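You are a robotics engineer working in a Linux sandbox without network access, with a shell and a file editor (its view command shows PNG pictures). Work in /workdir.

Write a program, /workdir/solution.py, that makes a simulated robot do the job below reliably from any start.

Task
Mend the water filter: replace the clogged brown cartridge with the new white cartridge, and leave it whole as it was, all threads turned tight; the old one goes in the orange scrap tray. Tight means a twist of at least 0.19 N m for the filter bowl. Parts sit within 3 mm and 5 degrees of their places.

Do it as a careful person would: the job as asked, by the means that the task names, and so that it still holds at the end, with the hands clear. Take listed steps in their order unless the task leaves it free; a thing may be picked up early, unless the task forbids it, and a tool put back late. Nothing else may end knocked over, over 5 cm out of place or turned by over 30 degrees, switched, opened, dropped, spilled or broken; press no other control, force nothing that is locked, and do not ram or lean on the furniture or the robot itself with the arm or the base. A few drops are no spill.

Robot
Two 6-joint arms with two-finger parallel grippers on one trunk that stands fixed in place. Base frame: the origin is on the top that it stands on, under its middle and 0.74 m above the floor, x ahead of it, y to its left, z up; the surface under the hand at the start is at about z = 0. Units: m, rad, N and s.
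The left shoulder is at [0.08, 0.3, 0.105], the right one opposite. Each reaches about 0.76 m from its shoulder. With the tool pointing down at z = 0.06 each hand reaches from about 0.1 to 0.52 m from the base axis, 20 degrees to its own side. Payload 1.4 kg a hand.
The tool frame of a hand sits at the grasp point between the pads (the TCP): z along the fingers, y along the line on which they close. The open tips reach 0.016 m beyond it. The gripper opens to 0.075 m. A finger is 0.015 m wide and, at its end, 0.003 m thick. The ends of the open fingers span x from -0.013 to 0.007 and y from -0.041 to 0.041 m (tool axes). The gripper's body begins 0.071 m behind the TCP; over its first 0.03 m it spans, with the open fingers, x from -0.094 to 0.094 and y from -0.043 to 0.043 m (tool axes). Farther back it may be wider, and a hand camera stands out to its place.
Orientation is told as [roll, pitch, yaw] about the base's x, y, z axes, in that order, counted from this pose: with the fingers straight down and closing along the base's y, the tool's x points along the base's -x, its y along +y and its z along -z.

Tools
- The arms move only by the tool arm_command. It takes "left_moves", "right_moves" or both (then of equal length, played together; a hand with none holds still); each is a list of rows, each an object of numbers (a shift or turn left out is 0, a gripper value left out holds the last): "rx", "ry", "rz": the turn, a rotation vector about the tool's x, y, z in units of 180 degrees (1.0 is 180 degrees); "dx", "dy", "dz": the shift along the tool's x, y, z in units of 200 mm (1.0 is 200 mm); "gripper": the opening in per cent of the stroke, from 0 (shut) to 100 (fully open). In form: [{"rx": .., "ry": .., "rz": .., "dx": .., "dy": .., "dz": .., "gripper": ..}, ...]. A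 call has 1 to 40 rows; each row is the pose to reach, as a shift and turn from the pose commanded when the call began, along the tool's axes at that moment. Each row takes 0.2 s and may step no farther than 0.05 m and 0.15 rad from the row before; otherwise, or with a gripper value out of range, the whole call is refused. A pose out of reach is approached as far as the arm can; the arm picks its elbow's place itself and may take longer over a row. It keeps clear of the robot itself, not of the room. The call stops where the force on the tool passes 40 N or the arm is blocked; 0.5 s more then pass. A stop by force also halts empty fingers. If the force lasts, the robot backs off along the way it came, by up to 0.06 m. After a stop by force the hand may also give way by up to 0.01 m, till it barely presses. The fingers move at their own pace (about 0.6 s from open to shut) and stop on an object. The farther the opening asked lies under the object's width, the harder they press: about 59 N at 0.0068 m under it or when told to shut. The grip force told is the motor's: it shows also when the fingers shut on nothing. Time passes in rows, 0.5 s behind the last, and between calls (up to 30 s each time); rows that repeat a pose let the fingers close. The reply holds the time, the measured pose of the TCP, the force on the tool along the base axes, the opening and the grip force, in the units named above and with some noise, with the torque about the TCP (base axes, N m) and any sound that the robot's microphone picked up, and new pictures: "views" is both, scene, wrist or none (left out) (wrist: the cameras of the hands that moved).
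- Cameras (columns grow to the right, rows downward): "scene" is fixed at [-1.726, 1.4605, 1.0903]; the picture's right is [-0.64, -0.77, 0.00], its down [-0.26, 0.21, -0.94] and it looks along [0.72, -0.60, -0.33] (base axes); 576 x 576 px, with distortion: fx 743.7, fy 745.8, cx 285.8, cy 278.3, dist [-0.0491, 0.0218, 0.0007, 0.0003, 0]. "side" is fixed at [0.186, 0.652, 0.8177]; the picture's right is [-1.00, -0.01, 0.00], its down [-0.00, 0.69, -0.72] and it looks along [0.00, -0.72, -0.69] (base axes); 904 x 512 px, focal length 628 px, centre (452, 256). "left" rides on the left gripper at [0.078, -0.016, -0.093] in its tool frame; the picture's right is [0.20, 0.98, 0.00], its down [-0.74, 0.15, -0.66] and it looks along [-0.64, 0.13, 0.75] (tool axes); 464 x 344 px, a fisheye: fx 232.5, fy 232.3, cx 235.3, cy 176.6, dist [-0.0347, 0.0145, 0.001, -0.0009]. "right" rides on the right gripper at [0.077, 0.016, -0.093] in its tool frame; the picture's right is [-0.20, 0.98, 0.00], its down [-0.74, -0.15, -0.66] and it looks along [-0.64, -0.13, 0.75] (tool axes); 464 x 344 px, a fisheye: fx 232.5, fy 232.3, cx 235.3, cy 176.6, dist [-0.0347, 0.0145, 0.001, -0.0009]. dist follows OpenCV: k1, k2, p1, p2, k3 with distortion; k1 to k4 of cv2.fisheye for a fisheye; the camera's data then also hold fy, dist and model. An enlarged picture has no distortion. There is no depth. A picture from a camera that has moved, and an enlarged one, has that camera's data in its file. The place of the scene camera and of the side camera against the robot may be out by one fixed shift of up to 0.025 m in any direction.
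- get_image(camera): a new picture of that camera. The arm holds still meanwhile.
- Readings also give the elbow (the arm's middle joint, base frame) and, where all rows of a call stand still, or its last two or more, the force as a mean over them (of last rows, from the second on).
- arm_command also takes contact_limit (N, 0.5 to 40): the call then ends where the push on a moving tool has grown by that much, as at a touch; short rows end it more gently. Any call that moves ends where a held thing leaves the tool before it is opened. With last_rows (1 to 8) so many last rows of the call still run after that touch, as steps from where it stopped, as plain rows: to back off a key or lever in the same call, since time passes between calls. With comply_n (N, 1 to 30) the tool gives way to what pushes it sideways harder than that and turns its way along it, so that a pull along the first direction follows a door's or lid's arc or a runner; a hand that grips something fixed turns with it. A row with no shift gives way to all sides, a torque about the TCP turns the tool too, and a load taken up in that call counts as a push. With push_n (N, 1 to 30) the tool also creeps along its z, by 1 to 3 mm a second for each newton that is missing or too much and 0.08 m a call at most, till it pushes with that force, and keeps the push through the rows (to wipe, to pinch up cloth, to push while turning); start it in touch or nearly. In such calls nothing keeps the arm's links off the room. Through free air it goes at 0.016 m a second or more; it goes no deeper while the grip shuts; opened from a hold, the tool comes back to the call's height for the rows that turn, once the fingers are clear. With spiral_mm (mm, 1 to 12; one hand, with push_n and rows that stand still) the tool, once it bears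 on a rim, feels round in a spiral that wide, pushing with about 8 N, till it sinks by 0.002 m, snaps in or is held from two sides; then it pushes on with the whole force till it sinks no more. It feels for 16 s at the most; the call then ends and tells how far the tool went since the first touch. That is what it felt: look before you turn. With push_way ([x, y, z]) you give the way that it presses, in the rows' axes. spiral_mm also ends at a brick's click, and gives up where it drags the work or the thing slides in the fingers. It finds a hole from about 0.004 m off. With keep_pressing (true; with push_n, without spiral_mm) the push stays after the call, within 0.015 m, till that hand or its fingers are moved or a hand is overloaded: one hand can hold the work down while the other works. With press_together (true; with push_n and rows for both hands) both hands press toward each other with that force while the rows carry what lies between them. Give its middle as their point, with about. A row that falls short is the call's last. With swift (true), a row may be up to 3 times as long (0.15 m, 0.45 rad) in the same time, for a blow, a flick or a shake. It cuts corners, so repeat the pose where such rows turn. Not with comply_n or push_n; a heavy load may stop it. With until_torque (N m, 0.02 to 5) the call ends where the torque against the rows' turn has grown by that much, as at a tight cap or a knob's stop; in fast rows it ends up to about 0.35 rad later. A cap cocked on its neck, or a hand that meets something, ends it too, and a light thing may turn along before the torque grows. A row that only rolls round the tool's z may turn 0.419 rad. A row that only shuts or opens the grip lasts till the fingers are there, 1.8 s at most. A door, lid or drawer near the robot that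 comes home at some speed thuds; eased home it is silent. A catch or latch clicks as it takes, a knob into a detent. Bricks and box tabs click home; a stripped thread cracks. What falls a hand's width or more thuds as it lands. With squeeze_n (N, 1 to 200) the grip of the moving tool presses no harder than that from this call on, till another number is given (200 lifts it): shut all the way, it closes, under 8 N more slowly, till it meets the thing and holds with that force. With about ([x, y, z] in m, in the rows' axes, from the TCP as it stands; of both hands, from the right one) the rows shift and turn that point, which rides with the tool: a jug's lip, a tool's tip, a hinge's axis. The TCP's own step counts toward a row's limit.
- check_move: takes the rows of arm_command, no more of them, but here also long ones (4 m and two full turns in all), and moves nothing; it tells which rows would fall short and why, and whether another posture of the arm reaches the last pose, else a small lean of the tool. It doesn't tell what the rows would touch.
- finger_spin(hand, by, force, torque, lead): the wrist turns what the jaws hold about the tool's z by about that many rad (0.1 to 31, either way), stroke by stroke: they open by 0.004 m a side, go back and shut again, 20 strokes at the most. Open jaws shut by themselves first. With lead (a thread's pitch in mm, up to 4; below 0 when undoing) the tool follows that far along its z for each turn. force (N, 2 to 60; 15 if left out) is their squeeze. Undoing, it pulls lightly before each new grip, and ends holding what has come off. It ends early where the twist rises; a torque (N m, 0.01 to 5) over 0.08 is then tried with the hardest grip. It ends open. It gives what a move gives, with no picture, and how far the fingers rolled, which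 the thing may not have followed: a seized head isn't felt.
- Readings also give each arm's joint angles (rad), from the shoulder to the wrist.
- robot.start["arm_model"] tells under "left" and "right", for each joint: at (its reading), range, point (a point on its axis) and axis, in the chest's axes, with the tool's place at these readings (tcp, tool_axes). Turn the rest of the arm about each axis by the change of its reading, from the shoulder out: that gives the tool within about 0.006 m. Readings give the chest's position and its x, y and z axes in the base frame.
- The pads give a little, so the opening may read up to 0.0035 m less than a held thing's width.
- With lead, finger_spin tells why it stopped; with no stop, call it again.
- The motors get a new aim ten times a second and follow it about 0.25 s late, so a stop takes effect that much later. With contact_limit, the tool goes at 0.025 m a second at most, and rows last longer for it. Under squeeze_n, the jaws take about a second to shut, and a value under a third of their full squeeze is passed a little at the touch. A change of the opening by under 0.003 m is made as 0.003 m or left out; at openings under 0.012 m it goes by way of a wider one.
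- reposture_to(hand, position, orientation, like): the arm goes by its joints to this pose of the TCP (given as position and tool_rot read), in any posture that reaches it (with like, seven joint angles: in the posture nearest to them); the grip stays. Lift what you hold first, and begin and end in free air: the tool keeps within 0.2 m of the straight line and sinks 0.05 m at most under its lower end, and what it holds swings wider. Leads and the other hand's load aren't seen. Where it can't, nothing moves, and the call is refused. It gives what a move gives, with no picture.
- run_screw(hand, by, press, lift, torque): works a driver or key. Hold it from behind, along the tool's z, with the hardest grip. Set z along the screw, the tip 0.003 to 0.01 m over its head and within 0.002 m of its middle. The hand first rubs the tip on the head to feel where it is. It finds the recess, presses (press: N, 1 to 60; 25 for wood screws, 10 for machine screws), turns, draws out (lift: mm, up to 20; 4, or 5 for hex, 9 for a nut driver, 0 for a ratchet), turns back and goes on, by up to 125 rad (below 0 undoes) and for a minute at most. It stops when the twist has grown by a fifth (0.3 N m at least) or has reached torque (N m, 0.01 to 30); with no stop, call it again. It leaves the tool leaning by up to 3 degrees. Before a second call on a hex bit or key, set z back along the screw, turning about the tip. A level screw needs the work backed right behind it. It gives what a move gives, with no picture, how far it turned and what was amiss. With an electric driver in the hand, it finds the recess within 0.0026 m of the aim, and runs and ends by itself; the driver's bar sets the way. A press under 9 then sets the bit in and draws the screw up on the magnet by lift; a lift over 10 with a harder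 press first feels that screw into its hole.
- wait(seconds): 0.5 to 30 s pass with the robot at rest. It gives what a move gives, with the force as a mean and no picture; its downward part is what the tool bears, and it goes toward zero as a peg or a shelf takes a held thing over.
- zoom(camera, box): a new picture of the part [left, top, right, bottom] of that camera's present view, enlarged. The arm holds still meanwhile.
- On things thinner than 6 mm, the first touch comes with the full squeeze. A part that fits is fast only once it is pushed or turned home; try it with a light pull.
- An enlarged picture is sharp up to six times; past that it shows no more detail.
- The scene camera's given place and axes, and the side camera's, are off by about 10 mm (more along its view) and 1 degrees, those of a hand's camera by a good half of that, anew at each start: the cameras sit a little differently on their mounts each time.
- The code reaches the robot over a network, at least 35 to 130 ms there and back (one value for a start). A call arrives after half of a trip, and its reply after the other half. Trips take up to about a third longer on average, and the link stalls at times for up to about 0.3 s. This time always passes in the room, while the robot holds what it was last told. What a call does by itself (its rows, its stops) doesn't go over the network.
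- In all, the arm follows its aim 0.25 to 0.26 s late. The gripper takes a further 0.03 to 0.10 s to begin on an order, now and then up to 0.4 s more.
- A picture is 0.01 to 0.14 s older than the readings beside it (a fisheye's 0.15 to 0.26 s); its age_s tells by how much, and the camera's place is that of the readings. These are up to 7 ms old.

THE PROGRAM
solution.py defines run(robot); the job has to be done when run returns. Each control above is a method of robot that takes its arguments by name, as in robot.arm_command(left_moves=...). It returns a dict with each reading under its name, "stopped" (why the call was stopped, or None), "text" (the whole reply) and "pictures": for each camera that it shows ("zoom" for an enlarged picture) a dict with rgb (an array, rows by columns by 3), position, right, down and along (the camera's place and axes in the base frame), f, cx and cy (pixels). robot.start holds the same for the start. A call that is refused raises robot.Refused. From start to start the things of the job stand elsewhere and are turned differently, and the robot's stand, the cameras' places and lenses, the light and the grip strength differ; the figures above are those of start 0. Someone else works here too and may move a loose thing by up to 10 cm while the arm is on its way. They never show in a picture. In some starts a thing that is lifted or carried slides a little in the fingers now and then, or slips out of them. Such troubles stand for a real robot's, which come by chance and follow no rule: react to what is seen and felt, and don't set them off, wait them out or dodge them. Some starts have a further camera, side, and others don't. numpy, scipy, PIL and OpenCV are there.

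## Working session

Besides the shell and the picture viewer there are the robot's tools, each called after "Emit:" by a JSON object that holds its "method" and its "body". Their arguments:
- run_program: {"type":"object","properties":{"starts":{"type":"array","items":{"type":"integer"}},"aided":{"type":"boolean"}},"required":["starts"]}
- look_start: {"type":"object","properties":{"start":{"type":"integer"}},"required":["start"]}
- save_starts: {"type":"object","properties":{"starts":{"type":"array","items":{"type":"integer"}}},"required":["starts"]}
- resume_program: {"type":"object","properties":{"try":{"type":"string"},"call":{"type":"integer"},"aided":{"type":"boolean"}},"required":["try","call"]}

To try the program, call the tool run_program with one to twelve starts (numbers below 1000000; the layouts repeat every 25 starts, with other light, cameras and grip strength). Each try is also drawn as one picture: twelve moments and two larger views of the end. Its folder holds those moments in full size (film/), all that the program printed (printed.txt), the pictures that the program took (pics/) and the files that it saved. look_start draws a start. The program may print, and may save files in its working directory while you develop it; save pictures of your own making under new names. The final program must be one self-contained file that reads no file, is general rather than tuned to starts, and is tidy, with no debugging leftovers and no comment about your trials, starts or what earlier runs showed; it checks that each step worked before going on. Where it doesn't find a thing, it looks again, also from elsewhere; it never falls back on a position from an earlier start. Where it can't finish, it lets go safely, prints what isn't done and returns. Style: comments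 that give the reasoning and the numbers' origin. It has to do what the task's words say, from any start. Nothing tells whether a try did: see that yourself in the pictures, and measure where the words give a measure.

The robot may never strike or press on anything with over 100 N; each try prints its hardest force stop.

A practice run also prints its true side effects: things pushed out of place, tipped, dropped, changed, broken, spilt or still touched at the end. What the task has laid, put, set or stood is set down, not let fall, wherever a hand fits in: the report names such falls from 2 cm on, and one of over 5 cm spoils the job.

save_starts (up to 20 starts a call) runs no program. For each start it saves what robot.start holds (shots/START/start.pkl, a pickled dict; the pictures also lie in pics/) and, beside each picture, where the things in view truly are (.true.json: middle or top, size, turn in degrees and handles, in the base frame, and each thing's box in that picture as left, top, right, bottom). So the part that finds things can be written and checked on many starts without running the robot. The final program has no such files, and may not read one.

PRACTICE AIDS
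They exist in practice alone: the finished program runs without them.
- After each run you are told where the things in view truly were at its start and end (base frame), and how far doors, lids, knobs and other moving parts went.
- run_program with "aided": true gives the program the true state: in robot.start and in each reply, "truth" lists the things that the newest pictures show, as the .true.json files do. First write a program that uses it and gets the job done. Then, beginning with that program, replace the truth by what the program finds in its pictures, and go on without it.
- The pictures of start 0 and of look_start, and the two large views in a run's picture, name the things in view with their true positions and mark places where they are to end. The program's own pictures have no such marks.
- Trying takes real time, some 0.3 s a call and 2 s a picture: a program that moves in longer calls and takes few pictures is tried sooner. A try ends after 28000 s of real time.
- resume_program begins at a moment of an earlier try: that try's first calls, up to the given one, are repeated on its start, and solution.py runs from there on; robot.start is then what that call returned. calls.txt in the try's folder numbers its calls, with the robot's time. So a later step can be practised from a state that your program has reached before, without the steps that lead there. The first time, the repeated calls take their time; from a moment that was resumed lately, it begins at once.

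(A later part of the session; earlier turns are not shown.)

```bash
cd /workdir && cat src/p1.py src/p5.py src/p6.py
```

```text
"""Mend the water filter: swap the clogged brown cartridge for the white one.

From the bottom up the filter is: a base bolted to the table, the brown
cartridge, a mesh, the resin cartridge, a mesh, the carbon cartridge, the green
strainer, and over them all the screwed-on bowl. Each part has a spigot on top
and a socket below. A cartridge sits loose on its spigot; the meshes and the
strainer are push fits, so each comes up with the cartridge under it.

The arms' readings are a centimetre out, and the spigots allow about 2 mm. So
the readings only steer short moves: before every grasp and every fit the hand's
own camera measures the parts against the fingers and against each other.

Units are m, rad and N. A pose is a pair (position, rotation matrix).
"""
import itertools
from collections import namedtuple

import cv2
import numpy as np
from scipy.sparse.csgraph import dijkstra
from scipy.spatial import ConvexHull
from scipy.spatial.distance import cdist
from scipy.spatial.transform import Rotation


class Trouble(Exception):
    """A step did not work out."""


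class Blocked(Trouble):
    """An arm finds no clear way to where it should go."""


# ---------------------------------------------------------------- geometry

UP = np.array([0.0, 0.0, 1.0])
LEVEL = np.eye(3)
DOWN = np.diag([-1.0, 1.0, -1.0])  # the tool's axes with the fingers straight down
DEG = np.pi / 180
norm = np.linalg.norm


def rot(vector):
    vector = np.asarray(vector, float)
    return Rotation.from_rotvec(vector.reshape(-1, 3)).as_matrix().reshape(vector.shape + (3,))


def rotvec(R):
    return Rotation.from_matrix(R).as_rotvec()


def yawed(angle):
    return rot(np.multiply.outer(angle, UP))


def heading(angle):
    return np.stack([np.cos(angle), np.sin(angle), 0 * angle], -1)


def bearing(vector):
    return np.arctan2(vector[..., 1], vector[..., 0])


def leaning(yaw, tilt):
    """The tool with its fingers tilted from straight down toward the heading yaw."""
    return yawed(yaw) @ rot(np.multiply.outer(tilt, [0, -1, 0])) @ DOWN


def swing(a, b):
    """The shortest rotation vector that turns the unit vector a into b."""
    axis = np.cross(a, b)
    return axis * np.arctan2(norm(axis), a @ b) / (norm(axis) + 1e-12)


def compose(a, b):
    """Pose b, given in the axes of pose a (or of many poses a), in the outer axes."""
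    return a[0] + a[1] @ b[0], a[1] @ b[1]


def inverse(a):
    return -a[1].T @ a[0], a[1].T


def shifted(pose, by):
    return pose[0] + by, pose[1]


def backed(pose, distance):
    """The tool drawn back along its fingers."""
    return pose[0] - distance * pose[1][..., 2], pose[1]


def raised(pose, height):
    """A thing moved along its own axis."""
    return backed(pose, -height)


def mated(slot, seat, R):
    """The tool's pose, near the orientation R, that puts slot (in tool axes) on seat, axis to axis."""
    R = rot(swing(R @ slot[1][:, 2], seat[1][:, 2])) @ R
    return seat[0] - R @ slot[0], R


def arc(pose, axis, angle, step):
    """Poses that swing about the z of the pose axis."""
    turns = rot(np.outer(np.linspace(0, angle, int(abs(angle) / step) + 2), axis[1][:, 2]))
    return list(zip(axis[0] + turns @ (pose[0] - axis[0]), turns @ pose[1]))


def bent(poses, by):
    """The same path, shifted little by little until it ends that much aside."""
    return [shifted(pose, by * share) for pose, share in zip(poses, np.linspace(0, 1, len(poses)))]


def circle(radius, z, n=12):
    return radius * heading(np.arange(n) * 2 * np.pi / n) + z * UP


def between(a, b, n):
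    """n poses in even steps from a to b, without a itself."""
    turn = rotvec(b[1] @ a[1].T)
    return [(a[0] + (b[0] - a[0]) * k / n, rot(turn * k / n) @ a[1]) for k in range(1, n + 1)]


# -------------------------------------------------------------- kinematics
# Lengths and joint ranges are those of robot.start["arm_model"].

UPPER_ARM, FOREARM, ELBOW_KINK = 0.264, 0.2522, 0.2403
SHOULDER_OUT, SHOULDER_UP, WRIST_LINK = 0.02, 0.105, 0.074
WRIST = np.array([-0.044, 0.0, -0.167])  # where the last two axes cross, in tool axes
JOINT_LOW = np.array([-2.58, -1.53, 0.04, -1.53, -1.53, -2.05])
JOINT_HIGH = np.array([2.58, 2.05, 3.05, 1.53, 1.53, 2.05])


def solve_arm(foot, p, R):
    """Joint angles for tool poses, how far they are inside their ranges, and the arm's corners."""
    wrist = p + R @ WRIST
    azimuth = bearing(wrist - foot)
    out, across = heading(azimuth), heading(azimuth + np.pi / 2)
    x, z = R[..., 0], R[..., 2]
    pitch = np.arctan2((z * out).sum(-1), z[..., 2]) % (2 * np.pi)
    side = np.arcsin(np.clip((z * across).sum(-1), -1, 1))
    link = np.sin(pitch)[..., None] * out + np.cos(pitch)[..., None] * UP
    back = np.cross(across, link)
    roll = np.arctan2((np.cross(back, x) * z).sum(-1), (back * x).sum(-1))
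    shoulder, knuckle = foot + SHOULDER_OUT * out + SHOULDER_UP * UP, wrist - WRIST_LINK * link
    span = knuckle - shoulder
    length = norm(span, axis=-1)
    bend = np.arccos(np.clip((length**2 - UPPER_ARM**2 - FOREARM**2) / (2 * UPPER_ARM * FOREARM), -1, 1))
    lift = np.arctan2((span * out).sum(-1), span[..., 2]) - np.arctan2(
        FOREARM * np.sin(bend), UPPER_ARM + FOREARM * np.cos(bend))
    q = np.stack([azimuth, lift, bend + ELBOW_KINK, pitch - lift - bend - ELBOW_KINK, side, roll], -1)
    # A stretched elbow or a wrist over the foot's axis needs wide swings for small steps.
    room = np.minimum.reduce([np.minimum(q - JOINT_LOW, JOINT_HIGH - q).min(-1), 5 * (0.515 - length),
                              10 * (((wrist - foot) * out).sum(-1) - 0.05)])
    elbow = shoulder + UPPER_ARM * (np.sin(lift)[..., None] * out + np.cos(lift)[..., None] * UP)
    return q, room, (shoulder, elbow, knuckle, wrist, back)


def tool_at(foot, q):
    """The tool's poses at these joint angles."""
    azimuth, lift, bend, wrist_pitch, side, roll = np.moveaxis(q, -1, 0)[..., None]
    out, across = heading(azimuth[..., 0]), heading(azimuth[..., 0] + np.pi / 2)
    upper, fore, link = (np.sin(angle) * out + np.cos(angle) * UP
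                         for angle in (lift, lift + bend - ELBOW_KINK, lift + bend + wrist_pitch))
    wrist = foot + SHOULDER_OUT * out + SHOULDER_UP * UP + UPPER_ARM * upper + FOREARM * fore + WRIST_LINK * link
    z, back = np.cos(side) * link + np.sin(side) * across, np.cross(across, link)
    x = np.cos(roll) * back + np.sin(roll) * np.cross(z, back)
    R = np.stack([x, np.cross(z, x), z], -1)
    return wrist - R @ WRIST, R


# ------------------------------------------------------------------ search

CELL = 0.007
GRID = np.array([[[x, y, 0] for y in np.arange(-0.9, 0.9, CELL)] for x in np.arange(-0.35, 0.85, CELL)])  # the table


def ramp(x, no, yes):
    return np.clip(2 * (x - no) / (yes - no) - 1, -1, 1)


def tints(view):
    """Brightness, blueness and redness. Shade and grain move bare wood along the first two only."""
    red, green, blue = np.log(cv2.GaussianBlur(view.rgb, (0, 0), 1).astype(np.float32) + 10).transpose(2, 0, 1)
    return green, blue - red, red + blue / 2 - 1.5 * green


def learn_table(arm, views):
    """Each camera has its own cast, so colours count from that of the table between the arms' feet."""
    patch = GRID[(abs(GRID[..., 0] - 0.13) < 0.1) & (abs(GRID[..., 1]) < 0.25)]
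    samples = []
    for view in views:
        column, row = np.rint(view.project(patch[view.shows(patch)])).astype(int).T
        samples.append(np.stack(tints(view), -1)[row, column])
    arm.table_tint = np.median(np.vstack(samples), 0)


def colours(view):
    """How well each pixel fits each colour, from -1 to 1. The limits lie midway between measured values."""
    light, blueness, redness = tints(view)
    blueness, redness = blueness - view.arm.table_tint[1], redness - view.arm.table_tint[2]
    neutral = np.minimum(ramp(blueness, 0.15, 0.35), ramp(blueness, 0.85, 0.65))
    pale = np.minimum(neutral, ramp(light, 4.5, 5.0))
    ink = cv2.blur(cv2.morphologyEx(light, cv2.MORPH_BLACKHAT, np.ones((13, 13))).clip(0, 0.5), (17, 17))
    return {"wood": np.minimum.reduce([ramp(blueness, 0.35, 0.15), ramp(redness, 0.14, 0.06), ramp(light, 3.8, 4.3)]),
            "grey": neutral, "white": pale, "blue": ramp(blueness, 0.5, 0.9), "green": ramp(redness, -0.15, -0.35),
            "orange": ramp(redness, 0.04, 0.14),
            "print": np.minimum(ramp(ink, 0.02, 0.07), cv2.blur(cv2.dilate(pale, np.ones((9, 9))), (9, 9)))}


def scan(view, pattern, turns):
    """How well a pattern of (colour, points, weight) fits the view at each turn and each cell of the table."""
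    fits, layers = colours(view), {}
    score = np.zeros((len(turns),) + GRID.shape[:2], np.float32)
    for colour, points, weight in pattern:
        for z in np.unique(points[:, 2]):
            if z not in layers:
                layers[z] = view.project(GRID + z * UP).astype(np.float32), view.shows(GRID.reshape(-1, 3) + z * UP)
            layer = cv2.remap(fits[colour], layers[z][0], None, cv2.INTER_LINEAR) * layers[z][1].reshape(GRID.shape[:2])
            for k, turn in enumerate(turns):
                for shift in np.rint(points[points[:, 2] == z] @ yawed(turn).T / CELL).astype(int):
                    score[k] += np.roll(layer, -shift[:2], (0, 1)) * (weight / len(points))
    return score


def bare_table(views):
    """Places on the table as (x, y, how far bare wood reaches round them). The nearer views count for more."""
    wood = [scan(view, [("wood", np.zeros((1, 3)), 1)], np.zeros(1))[0] for view in views]
    weights = [view.shows(GRID.reshape(-1, 3)).reshape(GRID.shape[:2]) / norm(GRID - view.eye, axis=-1)**4
               for view in views]
    bare = cv2.blur(np.sum(np.multiply(wood, weights), 0) / (np.sum(weights, 0) + 1e-6), (3, 3)) > 0.3
    widths = CELL * cv2.distanceTransform(bare.astype(np.uint8), cv2.DIST_L2, 5)
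    return (GRID + widths[..., None] * UP)[::4, ::4].reshape(-1, 3)


def peaks(score, turns, count):
    score = score.copy()
    for _ in range(count):
        k, i, j = np.unravel_index(score.argmax(), score.shape)
        yield float(score[k, i, j]), (GRID[i, j], yawed(turns[k]))
        score[:, max(i - 4, 0):i + 5, max(j - 4, 0):j + 5] = -1


def levelled(view, pose):
    """Where a thing stands, given that it is upright: its seeming lean is the camera's own."""
    level = rot(swing(pose[1][:, 2], UP))
    return (view.eye + level @ (pose[0] - view.eye)) * [1, 1, 0], level @ pose[1]


def search(view, thing, cells=True):
    """The best sight of a thing on these cells of the table, if there is any, with a weight."""
    score = np.where(cells, scan(view, thing.pattern(), thing.turns), -1)
    found, shape = [], thing.shape()
    for colour_fit, pose in peaks(score, thing.turns, 2):
        if colour_fit < 0.35:
            break
        # The colours fix the thing's place in the picture. A camera that leans or sits
        # otherwise than it is read moves it along the line of sight.
        ray = pose[0] + thing.pivot - view.eye
        slide = ray / min(ray[2], -0.2 * norm(ray))
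        spread = np.hstack([0.04 * np.vstack([np.outer(slide, np.cross(LEVEL, ray)[:, 2]), LEVEL]),
                            0.007 * np.r_[slide, 0, 0, 0][:, None],
                            likely([2.2 * thing.step, 2.2 * thing.step, 0.002], [0.005, 0.005, 0.06])])
        sight = view.fit(shape, pose, spread, thing.pivot, thing.step)
        if sight.match > thing.least_match:
            found.append((colour_fit * sight.match**2 * sight.length / norm(ray), sight))
    return sorted(found, key=lambda pair: -pair[0])[:1]


def place_in(views, thing, cells=True):
    """The place on which most of the views agree, or None. Single views are up to 0.04 out."""
    found = [(weight, levelled(view, sight.pose)) for view in views for weight, sight in search(view, thing, cells)]
    if not found:
        return None
    weights, places = np.array([w for w, _ in found]), np.array([pose[0] for _, pose in found])
    yaws = np.array([bearing(pose[1][:, 0]) for _, pose in found])
    near = cdist(places, places) < 0.07
    weights = weights * near[np.argmax(near @ weights)]
    fold = 1 if thing.turns[-1] > np.pi else 2  # most things look the same after half a turn
    return weights @ places / weights.sum(), yawed(np.angle(weights @ np.exp(1j * fold * yaws)) / fold)


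# ---------------------------------------------------------------- planning

# A hold: how high over the underside of what is lifted the fingers pinch it, and how far they tilt.
Hold = namedtuple("Hold", "height tilt")
PINCH = np.array([0.0015, 0, 0.01])  # the point between the pads that goes on a part's axis, 0.007 from the tips
AMPLE, ENOUGH = 0.035, 0.01  # clearances
# The soft wrist bears a hard pull or push only if that goes through its pitch axis,
# which lies 0.24 behind the tips and 0.044 aside.
STRAIGHT = 10 * DEG
PRESS = Hold(0.008, STRAIGHT)  # the hold on the mesh, with the tips just off the cartridge under it
FROM_BELOW = Hold(0.021, STRAIGHT)  # the hold on the brown cartridge, counted from its spigot's tip
UPSIDE_DOWN = (BROWN.height + SPIGOT) * UP, np.diag([1.0, -1.0, -1.0])
HANDS = "the two hands"  # where the brown cartridge and its mesh go to be parted


def grasp(hold, yaw):
    """The tool's pose from the middle of the underside of what it holds."""
    R = leaning(yaw, hold.tilt)
    return hold.height * UP - R @ PINCH, R


def holds(parts):
    """Ways to take these parts, the best first. A tilt lets the camera see under them."""
    if parts[0] is BOWL:  # as low as it goes with the cap and the knob 0.011 from the palm
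        ways = (0.075, 30), (0.07, 37), (0.065, 45), (0.058, 52), (0.047, 60)
        return [Hold(height, tilt * DEG) for height, tilt in ways]
    if parts[-1] is LOWER_MESH:
        height, tilts = Pile(parts).level(LOWER_MESH) + PRESS.height, (10, 25, 36)
    elif len(parts) > 1:  # the pads bear on the wider mesh over the lowest cartridge
        height, tilts = Pile(parts).level(RESIN if RESIN in parts else parts[0]) + 0.016, (30, 15, 42, 0)
    else:
        height, tilts = 0.012, (25, 10, 0, 36, -15)
    return [Hold(height, tilt * DEG) for tilt in tilts]


def stand_off(parts, hold):
    """How far the hand draws back until its tips are 0.025 over the parts or beside them."""
    return min(0.06 / max(np.sin(hold.tilt), 0.01), (Pile(parts).top - hold.height + 0.039) / np.cos(hold.tilt))


def lift_of(parts, pile):
    """How far parts rise to come clear of a pile: the bowl has to pass the strainer's spigot at 0.155."""
    return 0.14 if parts[0] is BOWL and isinstance(pile, Pile) and BASE in pile.parts else 0.045


def openings(arm, target, bottom, hold, back, lift):
    """The yaws round a place, 9 degrees apart, and how clear the hand is at each as it comes, lifts and goes."""
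    turns = np.arange(-126, 127, 9) * DEG
    p, R = grasp(hold, arm.azimuth(bottom) + turns)
    p = bottom + np.stack([p, backed((p, R), back / 2)[0], backed((p, R), back)[0], p + lift / 2 * UP, p + lift * UP])
    R = np.broadcast_to(R, p.shape + (3,))
    clear = np.minimum(arm.clearance(p, R, target, FULL_OPENING).min(0), AMPLE) - 0.002 * abs(turns)
    for failed in arm.failed:  # what went wrong is tried again only if nothing else is left
        unlike = norm((arm.joints((p, R)) - failed) * LEVER, axis=-1).min(0)
        clear -= (0.002 + 0.9 * np.maximum(clear - 1.3 * ENOUGH, 0)) * np.exp(-(unlike / 0.07)**2)
    return arm.azimuth(bottom) + turns, clear


def access(arm, target, bottom, parts, hold):
    """The clearance and the yaw with which an arm can best take or leave parts whose underside is at bottom."""
    yaws, clear = openings(arm, target, bottom, hold, stand_off(parts, hold), lift_of(parts, target))
    return clear.max(), yaws[clear.argmax()]


def seat_on(target, parts):
    """Where the underside of parts comes to lie on a pile or in the tray."""
    height = target.floor if isinstance(target, Tray) else Pile(target.parts + parts).level(parts[0])
    return target.pose[0] + height * UP


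def ratchet(arms, pile):
    """The arm, hold and yaws for the widest clear strokes on the knob, in whole flats of 45 degrees."""
    choices = []
    for arm, tilt in itertools.product(arms, (36, 42, 30, 48, 55)):
        hold = Hold(BOWL_CAP + 0.012, tilt * DEG)
        yaws, clear = openings(arm, pile, pile.pose[0] + (BOWL_SEAT + 0.003) * UP, hold, 0.06, 0.015)
        for flats in (1, 2, 3):
            for first in range(len(yaws) - 5 * flats):
                least = clear[first:first + 5 * flats + 1].min()
                choices.append((least + 0.012 * flats * (least > 2 * ENOUGH), arm, hold, yaws[first], flats * 45 * DEG))
    score, *choice = max(choices, key=lambda c: c[0])
    if score < 0:
        raise Trouble("neither hand can turn the knob")
    return choice


def meeting(arm):
    """The place and the yaw at which an arm best holds its load level for the other to pull at it."""
    xs, ys, zs, turns = np.arange(0.12, 0.3, 0.04), (0, -0.05, 0.05), (0.25, 0.3, 0.35), (0, -20, 20)
    grid = np.array(list(itertools.product(xs, ys, zs, turns)))
    yaws = bearing(arm.other.foot - arm.foot) + grid[:, 3] * DEG
    clear = AMPLE * 2
    for hand, yaw in ((arm, yaws), (arm.other, yaws + np.pi)):
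        for back in (0.02, 0.07, 0.12):
            pose = grid[:, :3] - back * heading(yaw), leaning(yaw, 90 * DEG + STRAIGHT)
            clear = np.minimum(clear, hand.clearance(*pose, HANDS, FULL_OPENING))
    k = np.argmax(clear - 0.02 * norm(grid[:, :3] - [0.18, 0, 0.28], axis=1) - 1e-4 * abs(grid[:, 3]))
    return grid[k, :3], yaws[k]
```

```bash
cd /workdir && sh dev/all.sh 0 2>&1 | tail -30; ./b.sh p1.py p2.py p3.py p4.py p5.py p6.py p7.py p8.py; wc solution.py; python3 -m pyflakes solution.py 2>&1 | head; cp -r src src_043
```

```text
0 OK 514 243 19 l bowl t52; (0.29,0.05); l resin t30; (0.41,0.16); r white t0; (0.15,0.08); r brown t10; (0.15,-0.00); l brown t10; r white t10; l resin t30; l bowl t52; l tight -90
1 OK 417 214 12 r bowl t37; (0.52,-0.42); r resin t30; (0.57,-0.28); r brown t10; r white t10; r resin t30; r bowl t45; r tight -90
2 OK 422 215 9 r bowl t37; (0.52,-0.20); r resin t30; (0.24,-0.17); r brown t10; r white t25; r resin t30; r bowl t37; r tight -90
3 OK 516 289 11 r bowl t60; (0.46,-0.12); r resin t42; (0.41,-0.31); l white t25; (0.18,0.44); l brown t10; l white t10; r resin t42; r bowl t52; r tight -45
4 OK 488 276 5 r bowl t45; (0.46,-0.20); r resin t30; (0.29,-0.40); l brown t10; l white t10; r resin t30; r bowl t45; r tight -45
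5 OK 518 289 33 r bowl t45; (0.27,-0.31); r resin t30; (0.43,-0.34); l white t25; (0.32,0.42); l brown t10; l white t10; r resin t30; r bowl t45; r tight -45
6 OK 451 214 9 l bowl t37; (0.27,0.25); l resin t30; (0.35,0.39); l brown t10; r white t36; l resin t30; l bowl t37; l tight -90
7 OK 527 293 13 l bowl t37; (0.27,0.22); l resin t30; (0.43,0.22); r white t10; (0.18,0.11); l brown t10; r white t25; l resin t30; l bowl t37; l tight -45
8 OK 484 275 7 r bowl t45; (0.46,-0.14); r resin t30; (0.41,-0.37); l brown t10; l white t10; r resin t30; r bowl t45; r tight -45
9 OK 487 277 13 r bowl t60; (0.41,-0.03); r resin t42; (0.43,-0.20); l brown t10; l white t10; r resin t42; r bowl t52; r tight -45
10 OK 495 278 16 r bowl t45; (0.38,-0.31); r resin t30; (0.49,-0.42); l brown t10; l white t10; r resin t30; r bowl t45; r tight -45
11 OK 514 289 10 r bowl t45; (0.27,-0.28); r resin t30; (0.43,-0.31); l white t25; (0.24,0.39); l brown t10; l white t10; r resin t30; r bowl t45; r tight -45
12 OK 519 289 10 r bowl t45; (0.38,-0.31); r resin t30; (0.49,-0.42); r white t25; (0.32,0.14); l brown t10; l white t10; r resin t30; r bowl t45; r tight -45
13 OK 473 226 13 l bowl t37; (0.32,0.36); l resin t30; (0.46,0.42); r white t0; (0.13,-0.12); l brown t10; l white t10; l resin t30; l bowl t37; l tight -90
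14 OK 514 244 19 l bowl t52; (0.27,0.14); l resin t30; (0.43,0.19); r white t25; (0.15,0.02); r brown t10; (0.10,0.11); l brown t10; r white t10; l resin t30; l bowl t52; l tight -90
15 OK 514 289 11 r bowl t45; (0.38,-0.14); r resin t30; (0.38,-0.31); l white t0; (0.21,0.42); l brown t10; l white t10; r resin t30; r bowl t45; r tight -45
16 OK 499 287 6 l bowl t37; (0.27,0.14); l resin t30; (0.41,0.22); l white t36; (0.35,0.39); l brown t10; l white t25; l resin t30; l bowl t37; l tight -45
17 OK 542 295 18 l bowl t37; (0.29,0.30); l resin t30; (0.46,0.30); r white t0; (0.15,0.11); l brown t10; r white t10; l resin t30; l bowl t37; l tight -45
18 OK 495 228 57 l bowl t37; (0.24,0.42); l resin t30; (0.41,0.44); r white t0; (0.15,-0.12); l brown t10; r white t10; l resin t30; l bowl t37; l tight -90
19 OK 521 289 33 r bowl t60; (0.35,-0.28); r resin t42; (0.35,-0.45); l white t36; (0.24,0.44); l brown t10; l white t10; r resin t42; r bowl t52; r tight -45
20 OK 491 277 14 r bowl t60; (0.46,-0.12); r resin t42; (0.41,-0.31); l brown t10; l white t10; r resin t42; r bowl t52; r tight -45
21 OK 511 289 9 r bowl t45; (0.38,-0.12); r resin t30; (0.41,-0.28); l white t25; (0.21,0.39); l brown t10; l white t10; r resin t30; r bowl t45; r tight -45
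22 OK 491 277 16 r bowl t60; (0.38,-0.20); r resin t42; (0.38,-0.37); l brown t10; l white t10; r resin t42; r bowl t52; r tight -45
23 OK 500 278 11 r bowl t45; (0.46,-0.23); r resin t30; (0.38,-0.40); l brown t10; r white t25; r resin t30; r bowl t45; r tight -45
24 OK 484 276 7 r bowl t45; (0.41,-0.12); r resin t30; (0.38,-0.31); l brown t10; l white t10; r resin t30; r bowl t45; r tight -45
 1778 11787 91932 solution.py
python3.13: No module named pyflakes
```

```bash
cd /workdir && cat src/p[1-8].py | cmp - solution.py && echo final && grep -c "DEV ONLY\|pickle\|open(" solution.py; python3 -c "import solution"; ls runs | tail -3
```

```text
final
0
042_start217
042_start218
042_start220
```

Emit:
{"method": "run_program", "body": {"starts": [225,226,227,228,229,230,231,232,233,234,235,236], "aided": false}}

```text
start 225: the program ran to its end; ended at 2159 s after 1876 calls; force stops 0; side effects: none; picture: runs/043_start225/film.png
truly, at the start (base frame, m): white cartridge middle [0.204, -0.325, 0.016], turned 175.0 degrees; mesh screen middle [0.165, -0.17, 0.076], turned -90.0 degrees; resin cartridge middle [0.165, -0.17, 0.093], turned -90.0 degrees; mesh screen middle [0.165, -0.17, 0.111], turned -90.0 degrees; carbon cartridge middle [0.165, -0.17, 0.128], turned -90.0 degrees; top strainer middle [0.165, -0.17, 0.146], turned -90.0 degrees; filter bowl middle [0.165, -0.17, 0.107], turned -90.0 degrees; clogged brown cartridge middle [0.165, -0.17, 0.058], turned -90.0 degrees; orange scrap tray top [0.141, -0.47, 0.004], turned -70.0 degrees; filter leaflet middle [0.425, -0.291, 0.133], turned -81.0 degrees; orange scrap tray middle [0.141, -0.47, 0.014], turned -70.0 degrees
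truly, at the end (base frame, m): white cartridge middle [0.154, 0.071, 0.016], turned -56.0 degrees; mesh screen middle [0.211, 0.463, 0.009], turned 83.0 degrees; resin cartridge middle [0.413, 0.164, 0.016], turned -34.0 degrees; carbon cartridge middle [0.414, 0.163, 0.051], turned -35.0 degrees; top strainer middle [0.414, 0.163, 0.069], turned -35.0 degrees; filter bowl middle [0.299, 0.047, 0.073], turned -38.0 degrees; clogged brown cartridge middle [0.239, 0.293, 0.016], turned -142.0 degrees; orange scrap tray top [0.141, -0.47, 0.004], turned -70.0 degrees; filter leaflet middle [0.425, -0.291, 0.133], turned -81.0 degrees; orange scrap tray middle [0.141, -0.47, 0.014], turned -70.0 degrees
dge can't be made out from the other hand.
Trying again: the brown cartridge can't be made out from the other hand.
Trying again: the brown cartridge can't be made out from the other hand.
Trying again: the brown cartridge can't be made out from the other hand.
Trying again: the brown cartridge can't be made out from the other hand.
Trying again: the brown cartridge can't be made out from the other hand.
Trying again: the brown cartridge can't be made out from the other hand.
Trying again: the brown cartridge can't be made out from the other hand.
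Trying again: the brown cartridge can't be made out from the other hand.
Trying again: the brown cartridge can't be made out from the other hand.
Trying again: the place meant for the brown cartridge isn't bare table.
Trying again: the place meant for the brown cartridge isn't bare table.
Trying again: the place meant for the brown cartridge isn't bare table.
Trying again: the brown cartridge can't be made out from the other hand.
Trying again: the brown cartridge can't be made out from the other hand.
Trying again: the place meant for the brown cartridge isn't bare table.
Trying again: the brown cartridge can't be made out from the other hand.
Trying again: the brown cartridge can't be made out from the other hand.
Trying again: the brown cartridge can't be made out from the other hand.
Trying again: the brown cartridge can't be made out from the other hand.
Trying again: the brown cartridge can't be made out from the other hand.
Trying again: the brown cartridge can't be made out from the other hand.
Trying again: the brown cartridge can't be made out from the other hand.
Trying again: the brown cartridge can't be made out from the other hand.
Trying again: the brown cartridge can't be made out from the other hand.
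Trying again: the brown cartridge can't be made out from the other hand.
Trying again: the brown cartridge can't be made out from the other hand.
Trying again: the brown cartridge can't be made out from the other hand.
Trying again: the brown cartridge can't be made out from the other hand.
Trying again: the brown cartridge can't be made out from the other hand.
Trying again: the brown cartridge can't be made out from the other hand.
Trying again: the brown cartridge can't be made out from the other hand.
Not done, since the job takes too many steps: the filter lacks the white cartridge, lower mesh, resin cartridge, upper mesh, carbon cartridge, strainer, bowl; the brown cartridge isn't in the tray.

start 226: the program ran to its end; ended at 811 s after 612 calls; force stops 0; side effects: none; picture: runs/043_start226/film.png
truly, at the start (base frame, m): white cartridge middle [0.218, -0.14, 0.016], turned -98.0 degrees; mesh screen middle [0.4, -0.279, 0.076], turned 135.0 degrees; resin cartridge middle [0.4, -0.279, 0.093], turned 135.0 degrees; mesh screen middle [0.4, -0.279, 0.111], turned 135.0 degrees; carbon cartridge middle [0.4, -0.279, 0.128], turned 135.0 degrees; top strainer middle [0.4, -0.279, 0.146], turned 135.0 degrees; filter bowl middle [0.4, -0.279, 0.107], turned 135.0 degrees; clogged brown cartridge middle [0.4, -0.279, 0.058], turned 135.0 degrees; orange scrap tray top [0.38, -0.028, 0.004], turned -41.0 degrees; filter leaflet middle [0.243, -0.589, 0.133], turned 131.0 degrees; orange scrap tray middle [0.38, -0.028, 0.014], turned -41.0 degrees
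truly, at the end (base frame, m): white cartridge middle [0.4, -0.28, 0.058], turned -137.0 degrees; mesh screen middle [0.401, -0.28, 0.076], turned 142.0 degrees; resin cartridge middle [0.401, -0.28, 0.093], turned 131.0 degrees; mesh screen middle [0.401, -0.28, 0.111], turned 131.0 degrees; carbon cartridge middle [0.401, -0.28, 0.128], turned 135.0 degrees; top strainer middle [0.401, -0.28, 0.146], turned 135.0 degrees; filter bowl middle [0.4, -0.279, 0.107], turned -81.0 degrees; clogged brown cartridge middle [0.374, -0.026, 0.02], turned 178.0 degrees; orange scrap tray top [0.38, -0.028, 0.004], turned -41.0 degrees; filter leaflet middle [0.243, -0.589, 0.133], turned 131.0 degrees
The filter is whole and tight. The brown cartridge is in the tray.

start 227: the simulator could not run this start; take another

start 228: the program ran to its end; ended at 1025 s after 866 calls; force stops 0; side effects: none; picture: runs/043_start228/film.png
truly, at the start (base frame, m): white cartridge middle [0.021, 0.09, 0.016], turned 175.0 degrees; mesh screen middle [0.165, 0.23, 0.076], turned -90.0 degrees; resin cartridge middle [0.165, 0.229, 0.093], turned -91.0 degrees; mesh screen middle [0.166, 0.229, 0.111], turned -91.0 degrees; carbon cartridge middle [0.166, 0.228, 0.128], turned -94.0 degrees; top strainer middle [0.166, 0.229, 0.146], turned -93.0 degrees; filter bowl middle [0.165, 0.23, 0.107], turned -90.0 degrees; clogged brown cartridge middle [0.165, 0.23, 0.058], turned -90.0 degrees; orange scrap tray top [0.219, -0.097, 0.004], turned -112.0 degrees; filter leaflet middle [0.419, 0.343, 0.133], turned -70.0 degrees; orange scrap tray middle [0.219, -0.097, 0.014], turned -112.0 degrees
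truly, at the end (base frame, m): white cartridge middle [0.164, 0.23, 0.058], turned -108.0 degrees; mesh screen middle [0.165, 0.231, 0.076], turned -90.0 degrees; resin cartridge middle [0.165, 0.231, 0.093], turned -88.0 degrees; mesh screen middle [0.165, 0.231, 0.111], turned -88.0 degrees; carbon cartridge middle [0.166, 0.23, 0.128], turned -91.0 degrees; top strainer middle [0.166, 0.231, 0.146], turned -90.0 degrees; filter bowl middle [0.165, 0.23, 0.107], turned -57.0 degrees; clogged brown cartridge middle [0.219, -0.096, 0.02], turned 130.0 degrees; orange scrap tray top [0.219, -0.097, 0.004], turned -112.0 degrees; filter leaflet middle [0.419, 0.343, 0.133], turned -70.0 degrees
Planning anew: the white cartridge stands 0.012 m from where it was seen.
The filter is whole and tight. The brown cartridge is in the tray.

start 229: the program ran to its end; ended at 990 s after 768 calls; force stops 0; side effects: none; picture: runs/043_start229/film.png
truly, at the start (base frame, m): white cartridge middle [0.139, -0.047, 0.016], turned 175.0 degrees; mesh screen middle [0.165, 0.13, 0.076], turned -90.0 degrees; resin cartridge middle [0.165, 0.13, 0.093], turned -90.0 degrees; mesh screen middle [0.165, 0.13, 0.111], turned -90.0 degrees; carbon cartridge middle [0.165, 0.13, 0.128], turned -90.0 degrees; top strainer middle [0.165, 0.13, 0.146], turned -90.0 degrees; filter bowl middle [0.165, 0.13, 0.107], turned -90.0 degrees; clogged brown cartridge middle [0.165, 0.13, 0.058], turned -90.0 degrees; orange scrap tray top [0.274, -0.156, 0.004], turned -119.0 degrees; filter leaflet middle [0.49, 0.22, 0.133], turned -89.0 degrees; orange scrap tray middle [0.274, -0.156, 0.014], turned -119.0 degrees
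truly, at the end (base frame, m): white cartridge middle [0.165, 0.131, 0.058], turned -168.0 degrees; mesh screen middle [0.164, 0.131, 0.076], turned -91.0 degrees; resin cartridge middle [0.164, 0.131, 0.093], turned -94.0 degrees; mesh screen middle [0.164, 0.131, 0.111], turned -94.0 degrees; carbon cartridge middle [0.165, 0.132, 0.128], turned -99.0 degrees; top strainer middle [0.165, 0.132, 0.146], turned -99.0 degrees; filter bowl middle [0.165, 0.13, 0.107], turned -73.0 degrees; clogged brown cartridge middle [0.273, -0.156, 0.02], turned 64.0 degrees; orange scrap tray top [0.274, -0.156, 0.004], turned -119.0 degrees; filter leaflet middle [0.49, 0.22, 0.133], turned -89.0 degrees; orange scrap tray middle [0.274, -0.156, 0.014], turned -119.0 degrees
The filter is whole and tight. The brown cartridge is in the tray.

start 230: the program ran to its end; ended at 911 s after 679 calls; force stops 0; side effects: none; picture: runs/043_start230/film.png
truly, at the start (base frame, m): white cartridge middle [0.018, 0.125, 0.016], turned -115.0 degrees; mesh screen middle [0.165, 0.13, 0.076], turned -90.0 degrees; resin cartridge middle [0.165, 0.13, 0.093], turned -90.0 degrees; mesh screen middle [0.165, 0.13, 0.111], turned -90.0 degrees; carbon cartridge middle [0.165, 0.13, 0.128], turned -90.0 degrees; top strainer middle [0.165, 0.13, 0.146], turned -90.0 degrees; filter bowl middle [0.165, 0.13, 0.107], turned -90.0 degrees; clogged brown cartridge middle [0.165, 0.13, 0.058], turned -90.0 degrees; orange scrap tray top [0.17, -0.08, 0.004], turned -75.0 degrees; filter leaflet middle [0.409, 0.033, 0.133], turned -101.0 degrees; orange scrap tray middle [0.17, -0.08, 0.014], turned -75.0 degrees
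truly, at the end (base frame, m): 
Planning anew: the white cartridge stands 0.083 m from where it was seen.
The filter is whole and tight. The brown cartridge is in the tray.

start 231: the program ran to its end; ended at 81 s after 41 calls; force stops 0; side effects: none; picture: runs/043_start231/film.png
truly, at the start (base frame, m): white cartridge middle [0.07, -0.084, 0.016], turned 20.0 degrees; mesh screen middle [0.165, 0.03, 0.076], turned -90.0 degrees; resin cartridge middle [0.165, 0.03, 0.093], turned -90.0 degrees; mesh screen middle [0.165, 0.03, 0.111], turned -90.0 degrees; carbon cartridge middle [0.165, 0.03, 0.128], turned -90.0 degrees; top strainer middle [0.165, 0.03, 0.146], turned -90.0 degrees; filter bowl middle [0.165, 0.03, 0.107], turned -90.0 degrees; clogged brown cartridge middle [0.165, 0.03, 0.058], turned -90.0 degrees; orange scrap tray top [0.249, -0.182, 0.004], turned 90.0 degrees; orange scrap tray middle [0.249, -0.182, 0.014], turned 90.0 degrees; filter leaflet middle [0.503, -0.001, 0.133], turned -94.0 degrees
truly, at the end (base frame, m): white cartridge middle [0.07, -0.084, 0.016], turned 20.0 degrees; mesh screen middle [0.165, 0.03, 0.076], turned -90.0 degrees; resin cartridge middle [0.165, 0.03, 0.093], turned -90.0 degrees; mesh screen middle [0.165, 0.03, 0.111], turned -90.0 degrees; carbon cartridge middle [0.165, 0.03, 0.128], turned -90.0 degrees; top strainer middle [0.165, 0.03, 0.146], turned -90.0 degrees; filter bowl middle [0.165, 0.03, 0.107], turned -90.0 degrees; clogged brown cartridge middle [0.165, 0.03, 0.058], turned -90.0 degrees; orange scrap tray top [0.249, -0.182, 0.004], turned 90.0 degrees; orange scrap tray middle [0.249, -0.182, 0.014], turned 90.0 degrees
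Not done, since a camera doesn't show its fingers: the filter lacks the white cartridge; the brown cartridge isn't in the tray.

start 232: the program ran to its end; ended at 1056 s after 862 calls; force stops 0; side effects: none; picture: runs/043_start232/film.png
truly, at the start (base frame, m): white cartridge middle [0.03, -0.14, 0.016], turned -74.0 degrees; mesh screen middle [0.165, -0.07, 0.076], turned -90.0 degrees; resin cartridge middle [0.165, -0.07, 0.093], turned -90.0 degrees; mesh screen middle [0.165, -0.07, 0.111], turned -90.0 degrees; carbon cartridge middle [0.165, -0.07, 0.128], turned -90.0 degrees; top strainer middle [0.165, -0.07, 0.146], turned -90.0 degrees; filter bowl middle [0.165, -0.07, 0.107], turned -90.0 degrees; clogged brown cartridge middle [0.165, -0.07, 0.058], turned -90.0 degrees; orange scrap tray top [0.222, -0.35, 0.004], turned -62.0 degrees; orange scrap tray middle [0.222, -0.35, 0.014], turned -62.0 degrees; filter leaflet middle [0.432, -0.135, 0.133], turned -89.0 degrees
truly, at the end (base frame, m): white cartridge middle [0.165, -0.069, 0.058], turned -36.0 degrees; mesh screen middle [0.165, -0.069, 0.076], turned -87.0 degrees; resin cartridge middle [0.164, -0.068, 0.093], turned -91.0 degrees; mesh screen middle [0.164, -0.068, 0.111], turned -91.0 degrees; carbon cartridge middle [0.164, -0.068, 0.128], turned -91.0 degrees; top strainer middle [0.164, -0.068, 0.146], turned -91.0 degrees; filter bowl middle [0.165, -0.07, 0.107], turned -78.0 degrees; clogged brown cartridge middle [0.226, -0.352, 0.02], turned -39.0 degrees; orange scrap tray top [0.222, -0.35, 0.004], turned -62.0 degrees; orange scrap tray middle [0.222, -0.35, 0.014], turned -62.0 degrees; filter leaflet middle [0.432, -0.135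, 0.133], turned -89.0 degrees
Planning anew: the white cartridge stands 0.036 m from where it was seen.
Planning anew: the white cartridge stands 0.028 m from where it was seen.
Planning anew: the scrap tray stands 0.050 m from where it was seen.
The filter is whole and tight. The brown cartridge is in the tray.

start 233: the program ran to its end; ended at 876 s after 712 calls; force stops 0; side effects: none; picture: runs/043_start233/film.png
truly, at the start (base frame, m): white cartridge middle [0.151, -0.113, 0.016], turned -131.0 degrees; mesh screen middle [0.165, 0.13, 0.076], turned -90.0 degrees; resin cartridge middle [0.165, 0.13, 0.093], turned -90.0 degrees; mesh screen middle [0.165, 0.13, 0.111], turned -90.0 degrees; carbon cartridge middle [0.165, 0.13, 0.128], turned -90.0 degrees; top strainer middle [0.165, 0.13, 0.146], turned -90.0 degrees; filter bowl middle [0.165, 0.13, 0.107], turned -90.0 degrees; clogged brown cartridge middle [0.165, 0.13, 0.058], turned -90.0 degrees; orange scrap tray top [0.282, -0.196, 0.004], turned -75.0 degrees; filter leaflet middle [0.463, 0.232, 0.133], turned -85.0 degrees; orange scrap tray middle [0.282, -0.196, 0.014], turned -75.0 degrees
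truly, at the end (base frame, m): white cartridge middle [0.165, 0.13, 0.058], turned -110.0 degrees; mesh screen middle [0.164, 0.131, 0.076], turned -83.0 degrees; resin cartridge middle [0.164, 0.131, 0.093], turned -82.0 degrees; mesh screen middle [0.164, 0.131, 0.111], turned -82.0 degrees; carbon cartridge middle [0.165, 0.13, 0.128], turned -81.0 degrees; top strainer middle [0.165, 0.13, 0.146], turned -81.0 degrees; filter bowl middle [0.165, 0.13, 0.107], turned 18.0 degrees; clogged brown cartridge middle [0.278, -0.197, 0.02], turned 52.0 degrees; orange scrap tray top [0.282, -0.196, 0.004], turned -75.0 degrees; filter leaflet middle [0.463, 0.232, 0.133], turned -85.0 degrees; orange scrap tray middle [0.282, -0.196, 0.014], turned -75.0 degrees
The filter is whole and tight. The brown cartridge is in the tray.

start 234: the program ran to its end; ended at 1010 s after 810 calls; force stops 0; side effects: none; picture: runs/043_start234/film.png
truly, at the start (base frame, m): white cartridge middle [0.044, 0.143, 0.016], turned 126.0 degrees; mesh screen middle [0.165, 0.23, 0.076], turned -90.0 degrees; resin cartridge middle [0.165, 0.229, 0.093], turned -91.0 degrees; mesh screen middle [0.166, 0.229, 0.111], turned -91.0 degrees; carbon cartridge middle [0.166, 0.228, 0.128], turned -94.0 degrees; top strainer middle [0.166, 0.229, 0.146], turned -93.0 degrees; filter bowl middle [0.165, 0.23, 0.107], turned -87.0 degrees; clogged brown cartridge middle [0.165, 0.23, 0.058], turned -90.0 degrees; orange scrap tray top [0.174, -0.022, 0.004], turned 20.0 degrees; filter leaflet middle [0.415, 0.351, 0.133], turned -89.0 degrees; orange scrap tray middle [0.174, -0.022, 0.014], turned 20.0 degrees
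truly, at the end (base frame, m): 
The filter is whole and tight. The brown cartridge is in the tray.

start 235: the program ran to its end; ended at 952 s after 800 calls; force stops 0; side effects: none; picture: runs/043_start235/film.png
truly, at the start (base frame, m): white cartridge middle [0.133, -0.06, 0.016], turned 57.0 degrees; mesh screen middle [0.165, 0.13, 0.076], turned -90.0 degrees; resin cartridge middle [0.165, 0.13, 0.093], turned -90.0 degrees; mesh screen middle [0.165, 0.13, 0.111], turned -90.0 degrees; carbon cartridge middle [0.165, 0.13, 0.128], turned -90.0 degrees; top strainer middle [0.165, 0.13, 0.146], turned -90.0 degrees; filter bowl middle [0.165, 0.13, 0.107], turned -90.0 degrees; clogged brown cartridge middle [0.165, 0.13, 0.058], turned -90.0 degrees; orange scrap tray top [0.203, -0.193, 0.004], turned -99.0 degrees; orange scrap tray middle [0.203, -0.193, 0.014], turned -99.0 degrees; filter leaflet middle [0.419, 0.067, 0.133], turned -85.0 degrees
truly, at the end (base frame, m): 
The filter is whole and tight. The brown cartridge is in the tray.

start 236: the program ran to its end; ended at 854 s after 682 calls; force stops 0; side effects: none; picture: runs/043_start236/film.png
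truly, at the start (base frame, m): white cartridge middle [0.014, 0.116, 0.016], turned -162.0 degrees; mesh screen middle [0.165, 0.13, 0.076], turned -90.0 degrees; resin cartridge middle [0.165, 0.13, 0.093], turned -90.0 degrees; mesh screen middle [0.165, 0.13, 0.111], turned -90.0 degrees; carbon cartridge middle [0.165, 0.13, 0.128], turned -90.0 degrees; top strainer middle [0.165, 0.13, 0.146], turned -90.0 degrees; filter bowl middle [0.165, 0.13, 0.107], turned -90.0 degrees; clogged brown cartridge middle [0.165, 0.13, 0.058], turned -90.0 degrees; orange scrap tray top [0.191, -0.094, 0.004], turned -58.0 degrees; filter leaflet middle [0.469, 0.071, 0.133], turned -79.0 degrees; orange scrap tray middle [0.191, -0.094, 0.014], turned -58.0 degrees
truly, at the end (base frame, m): 
The filter is whole and tight. The brown cartridge is in the tray.
```

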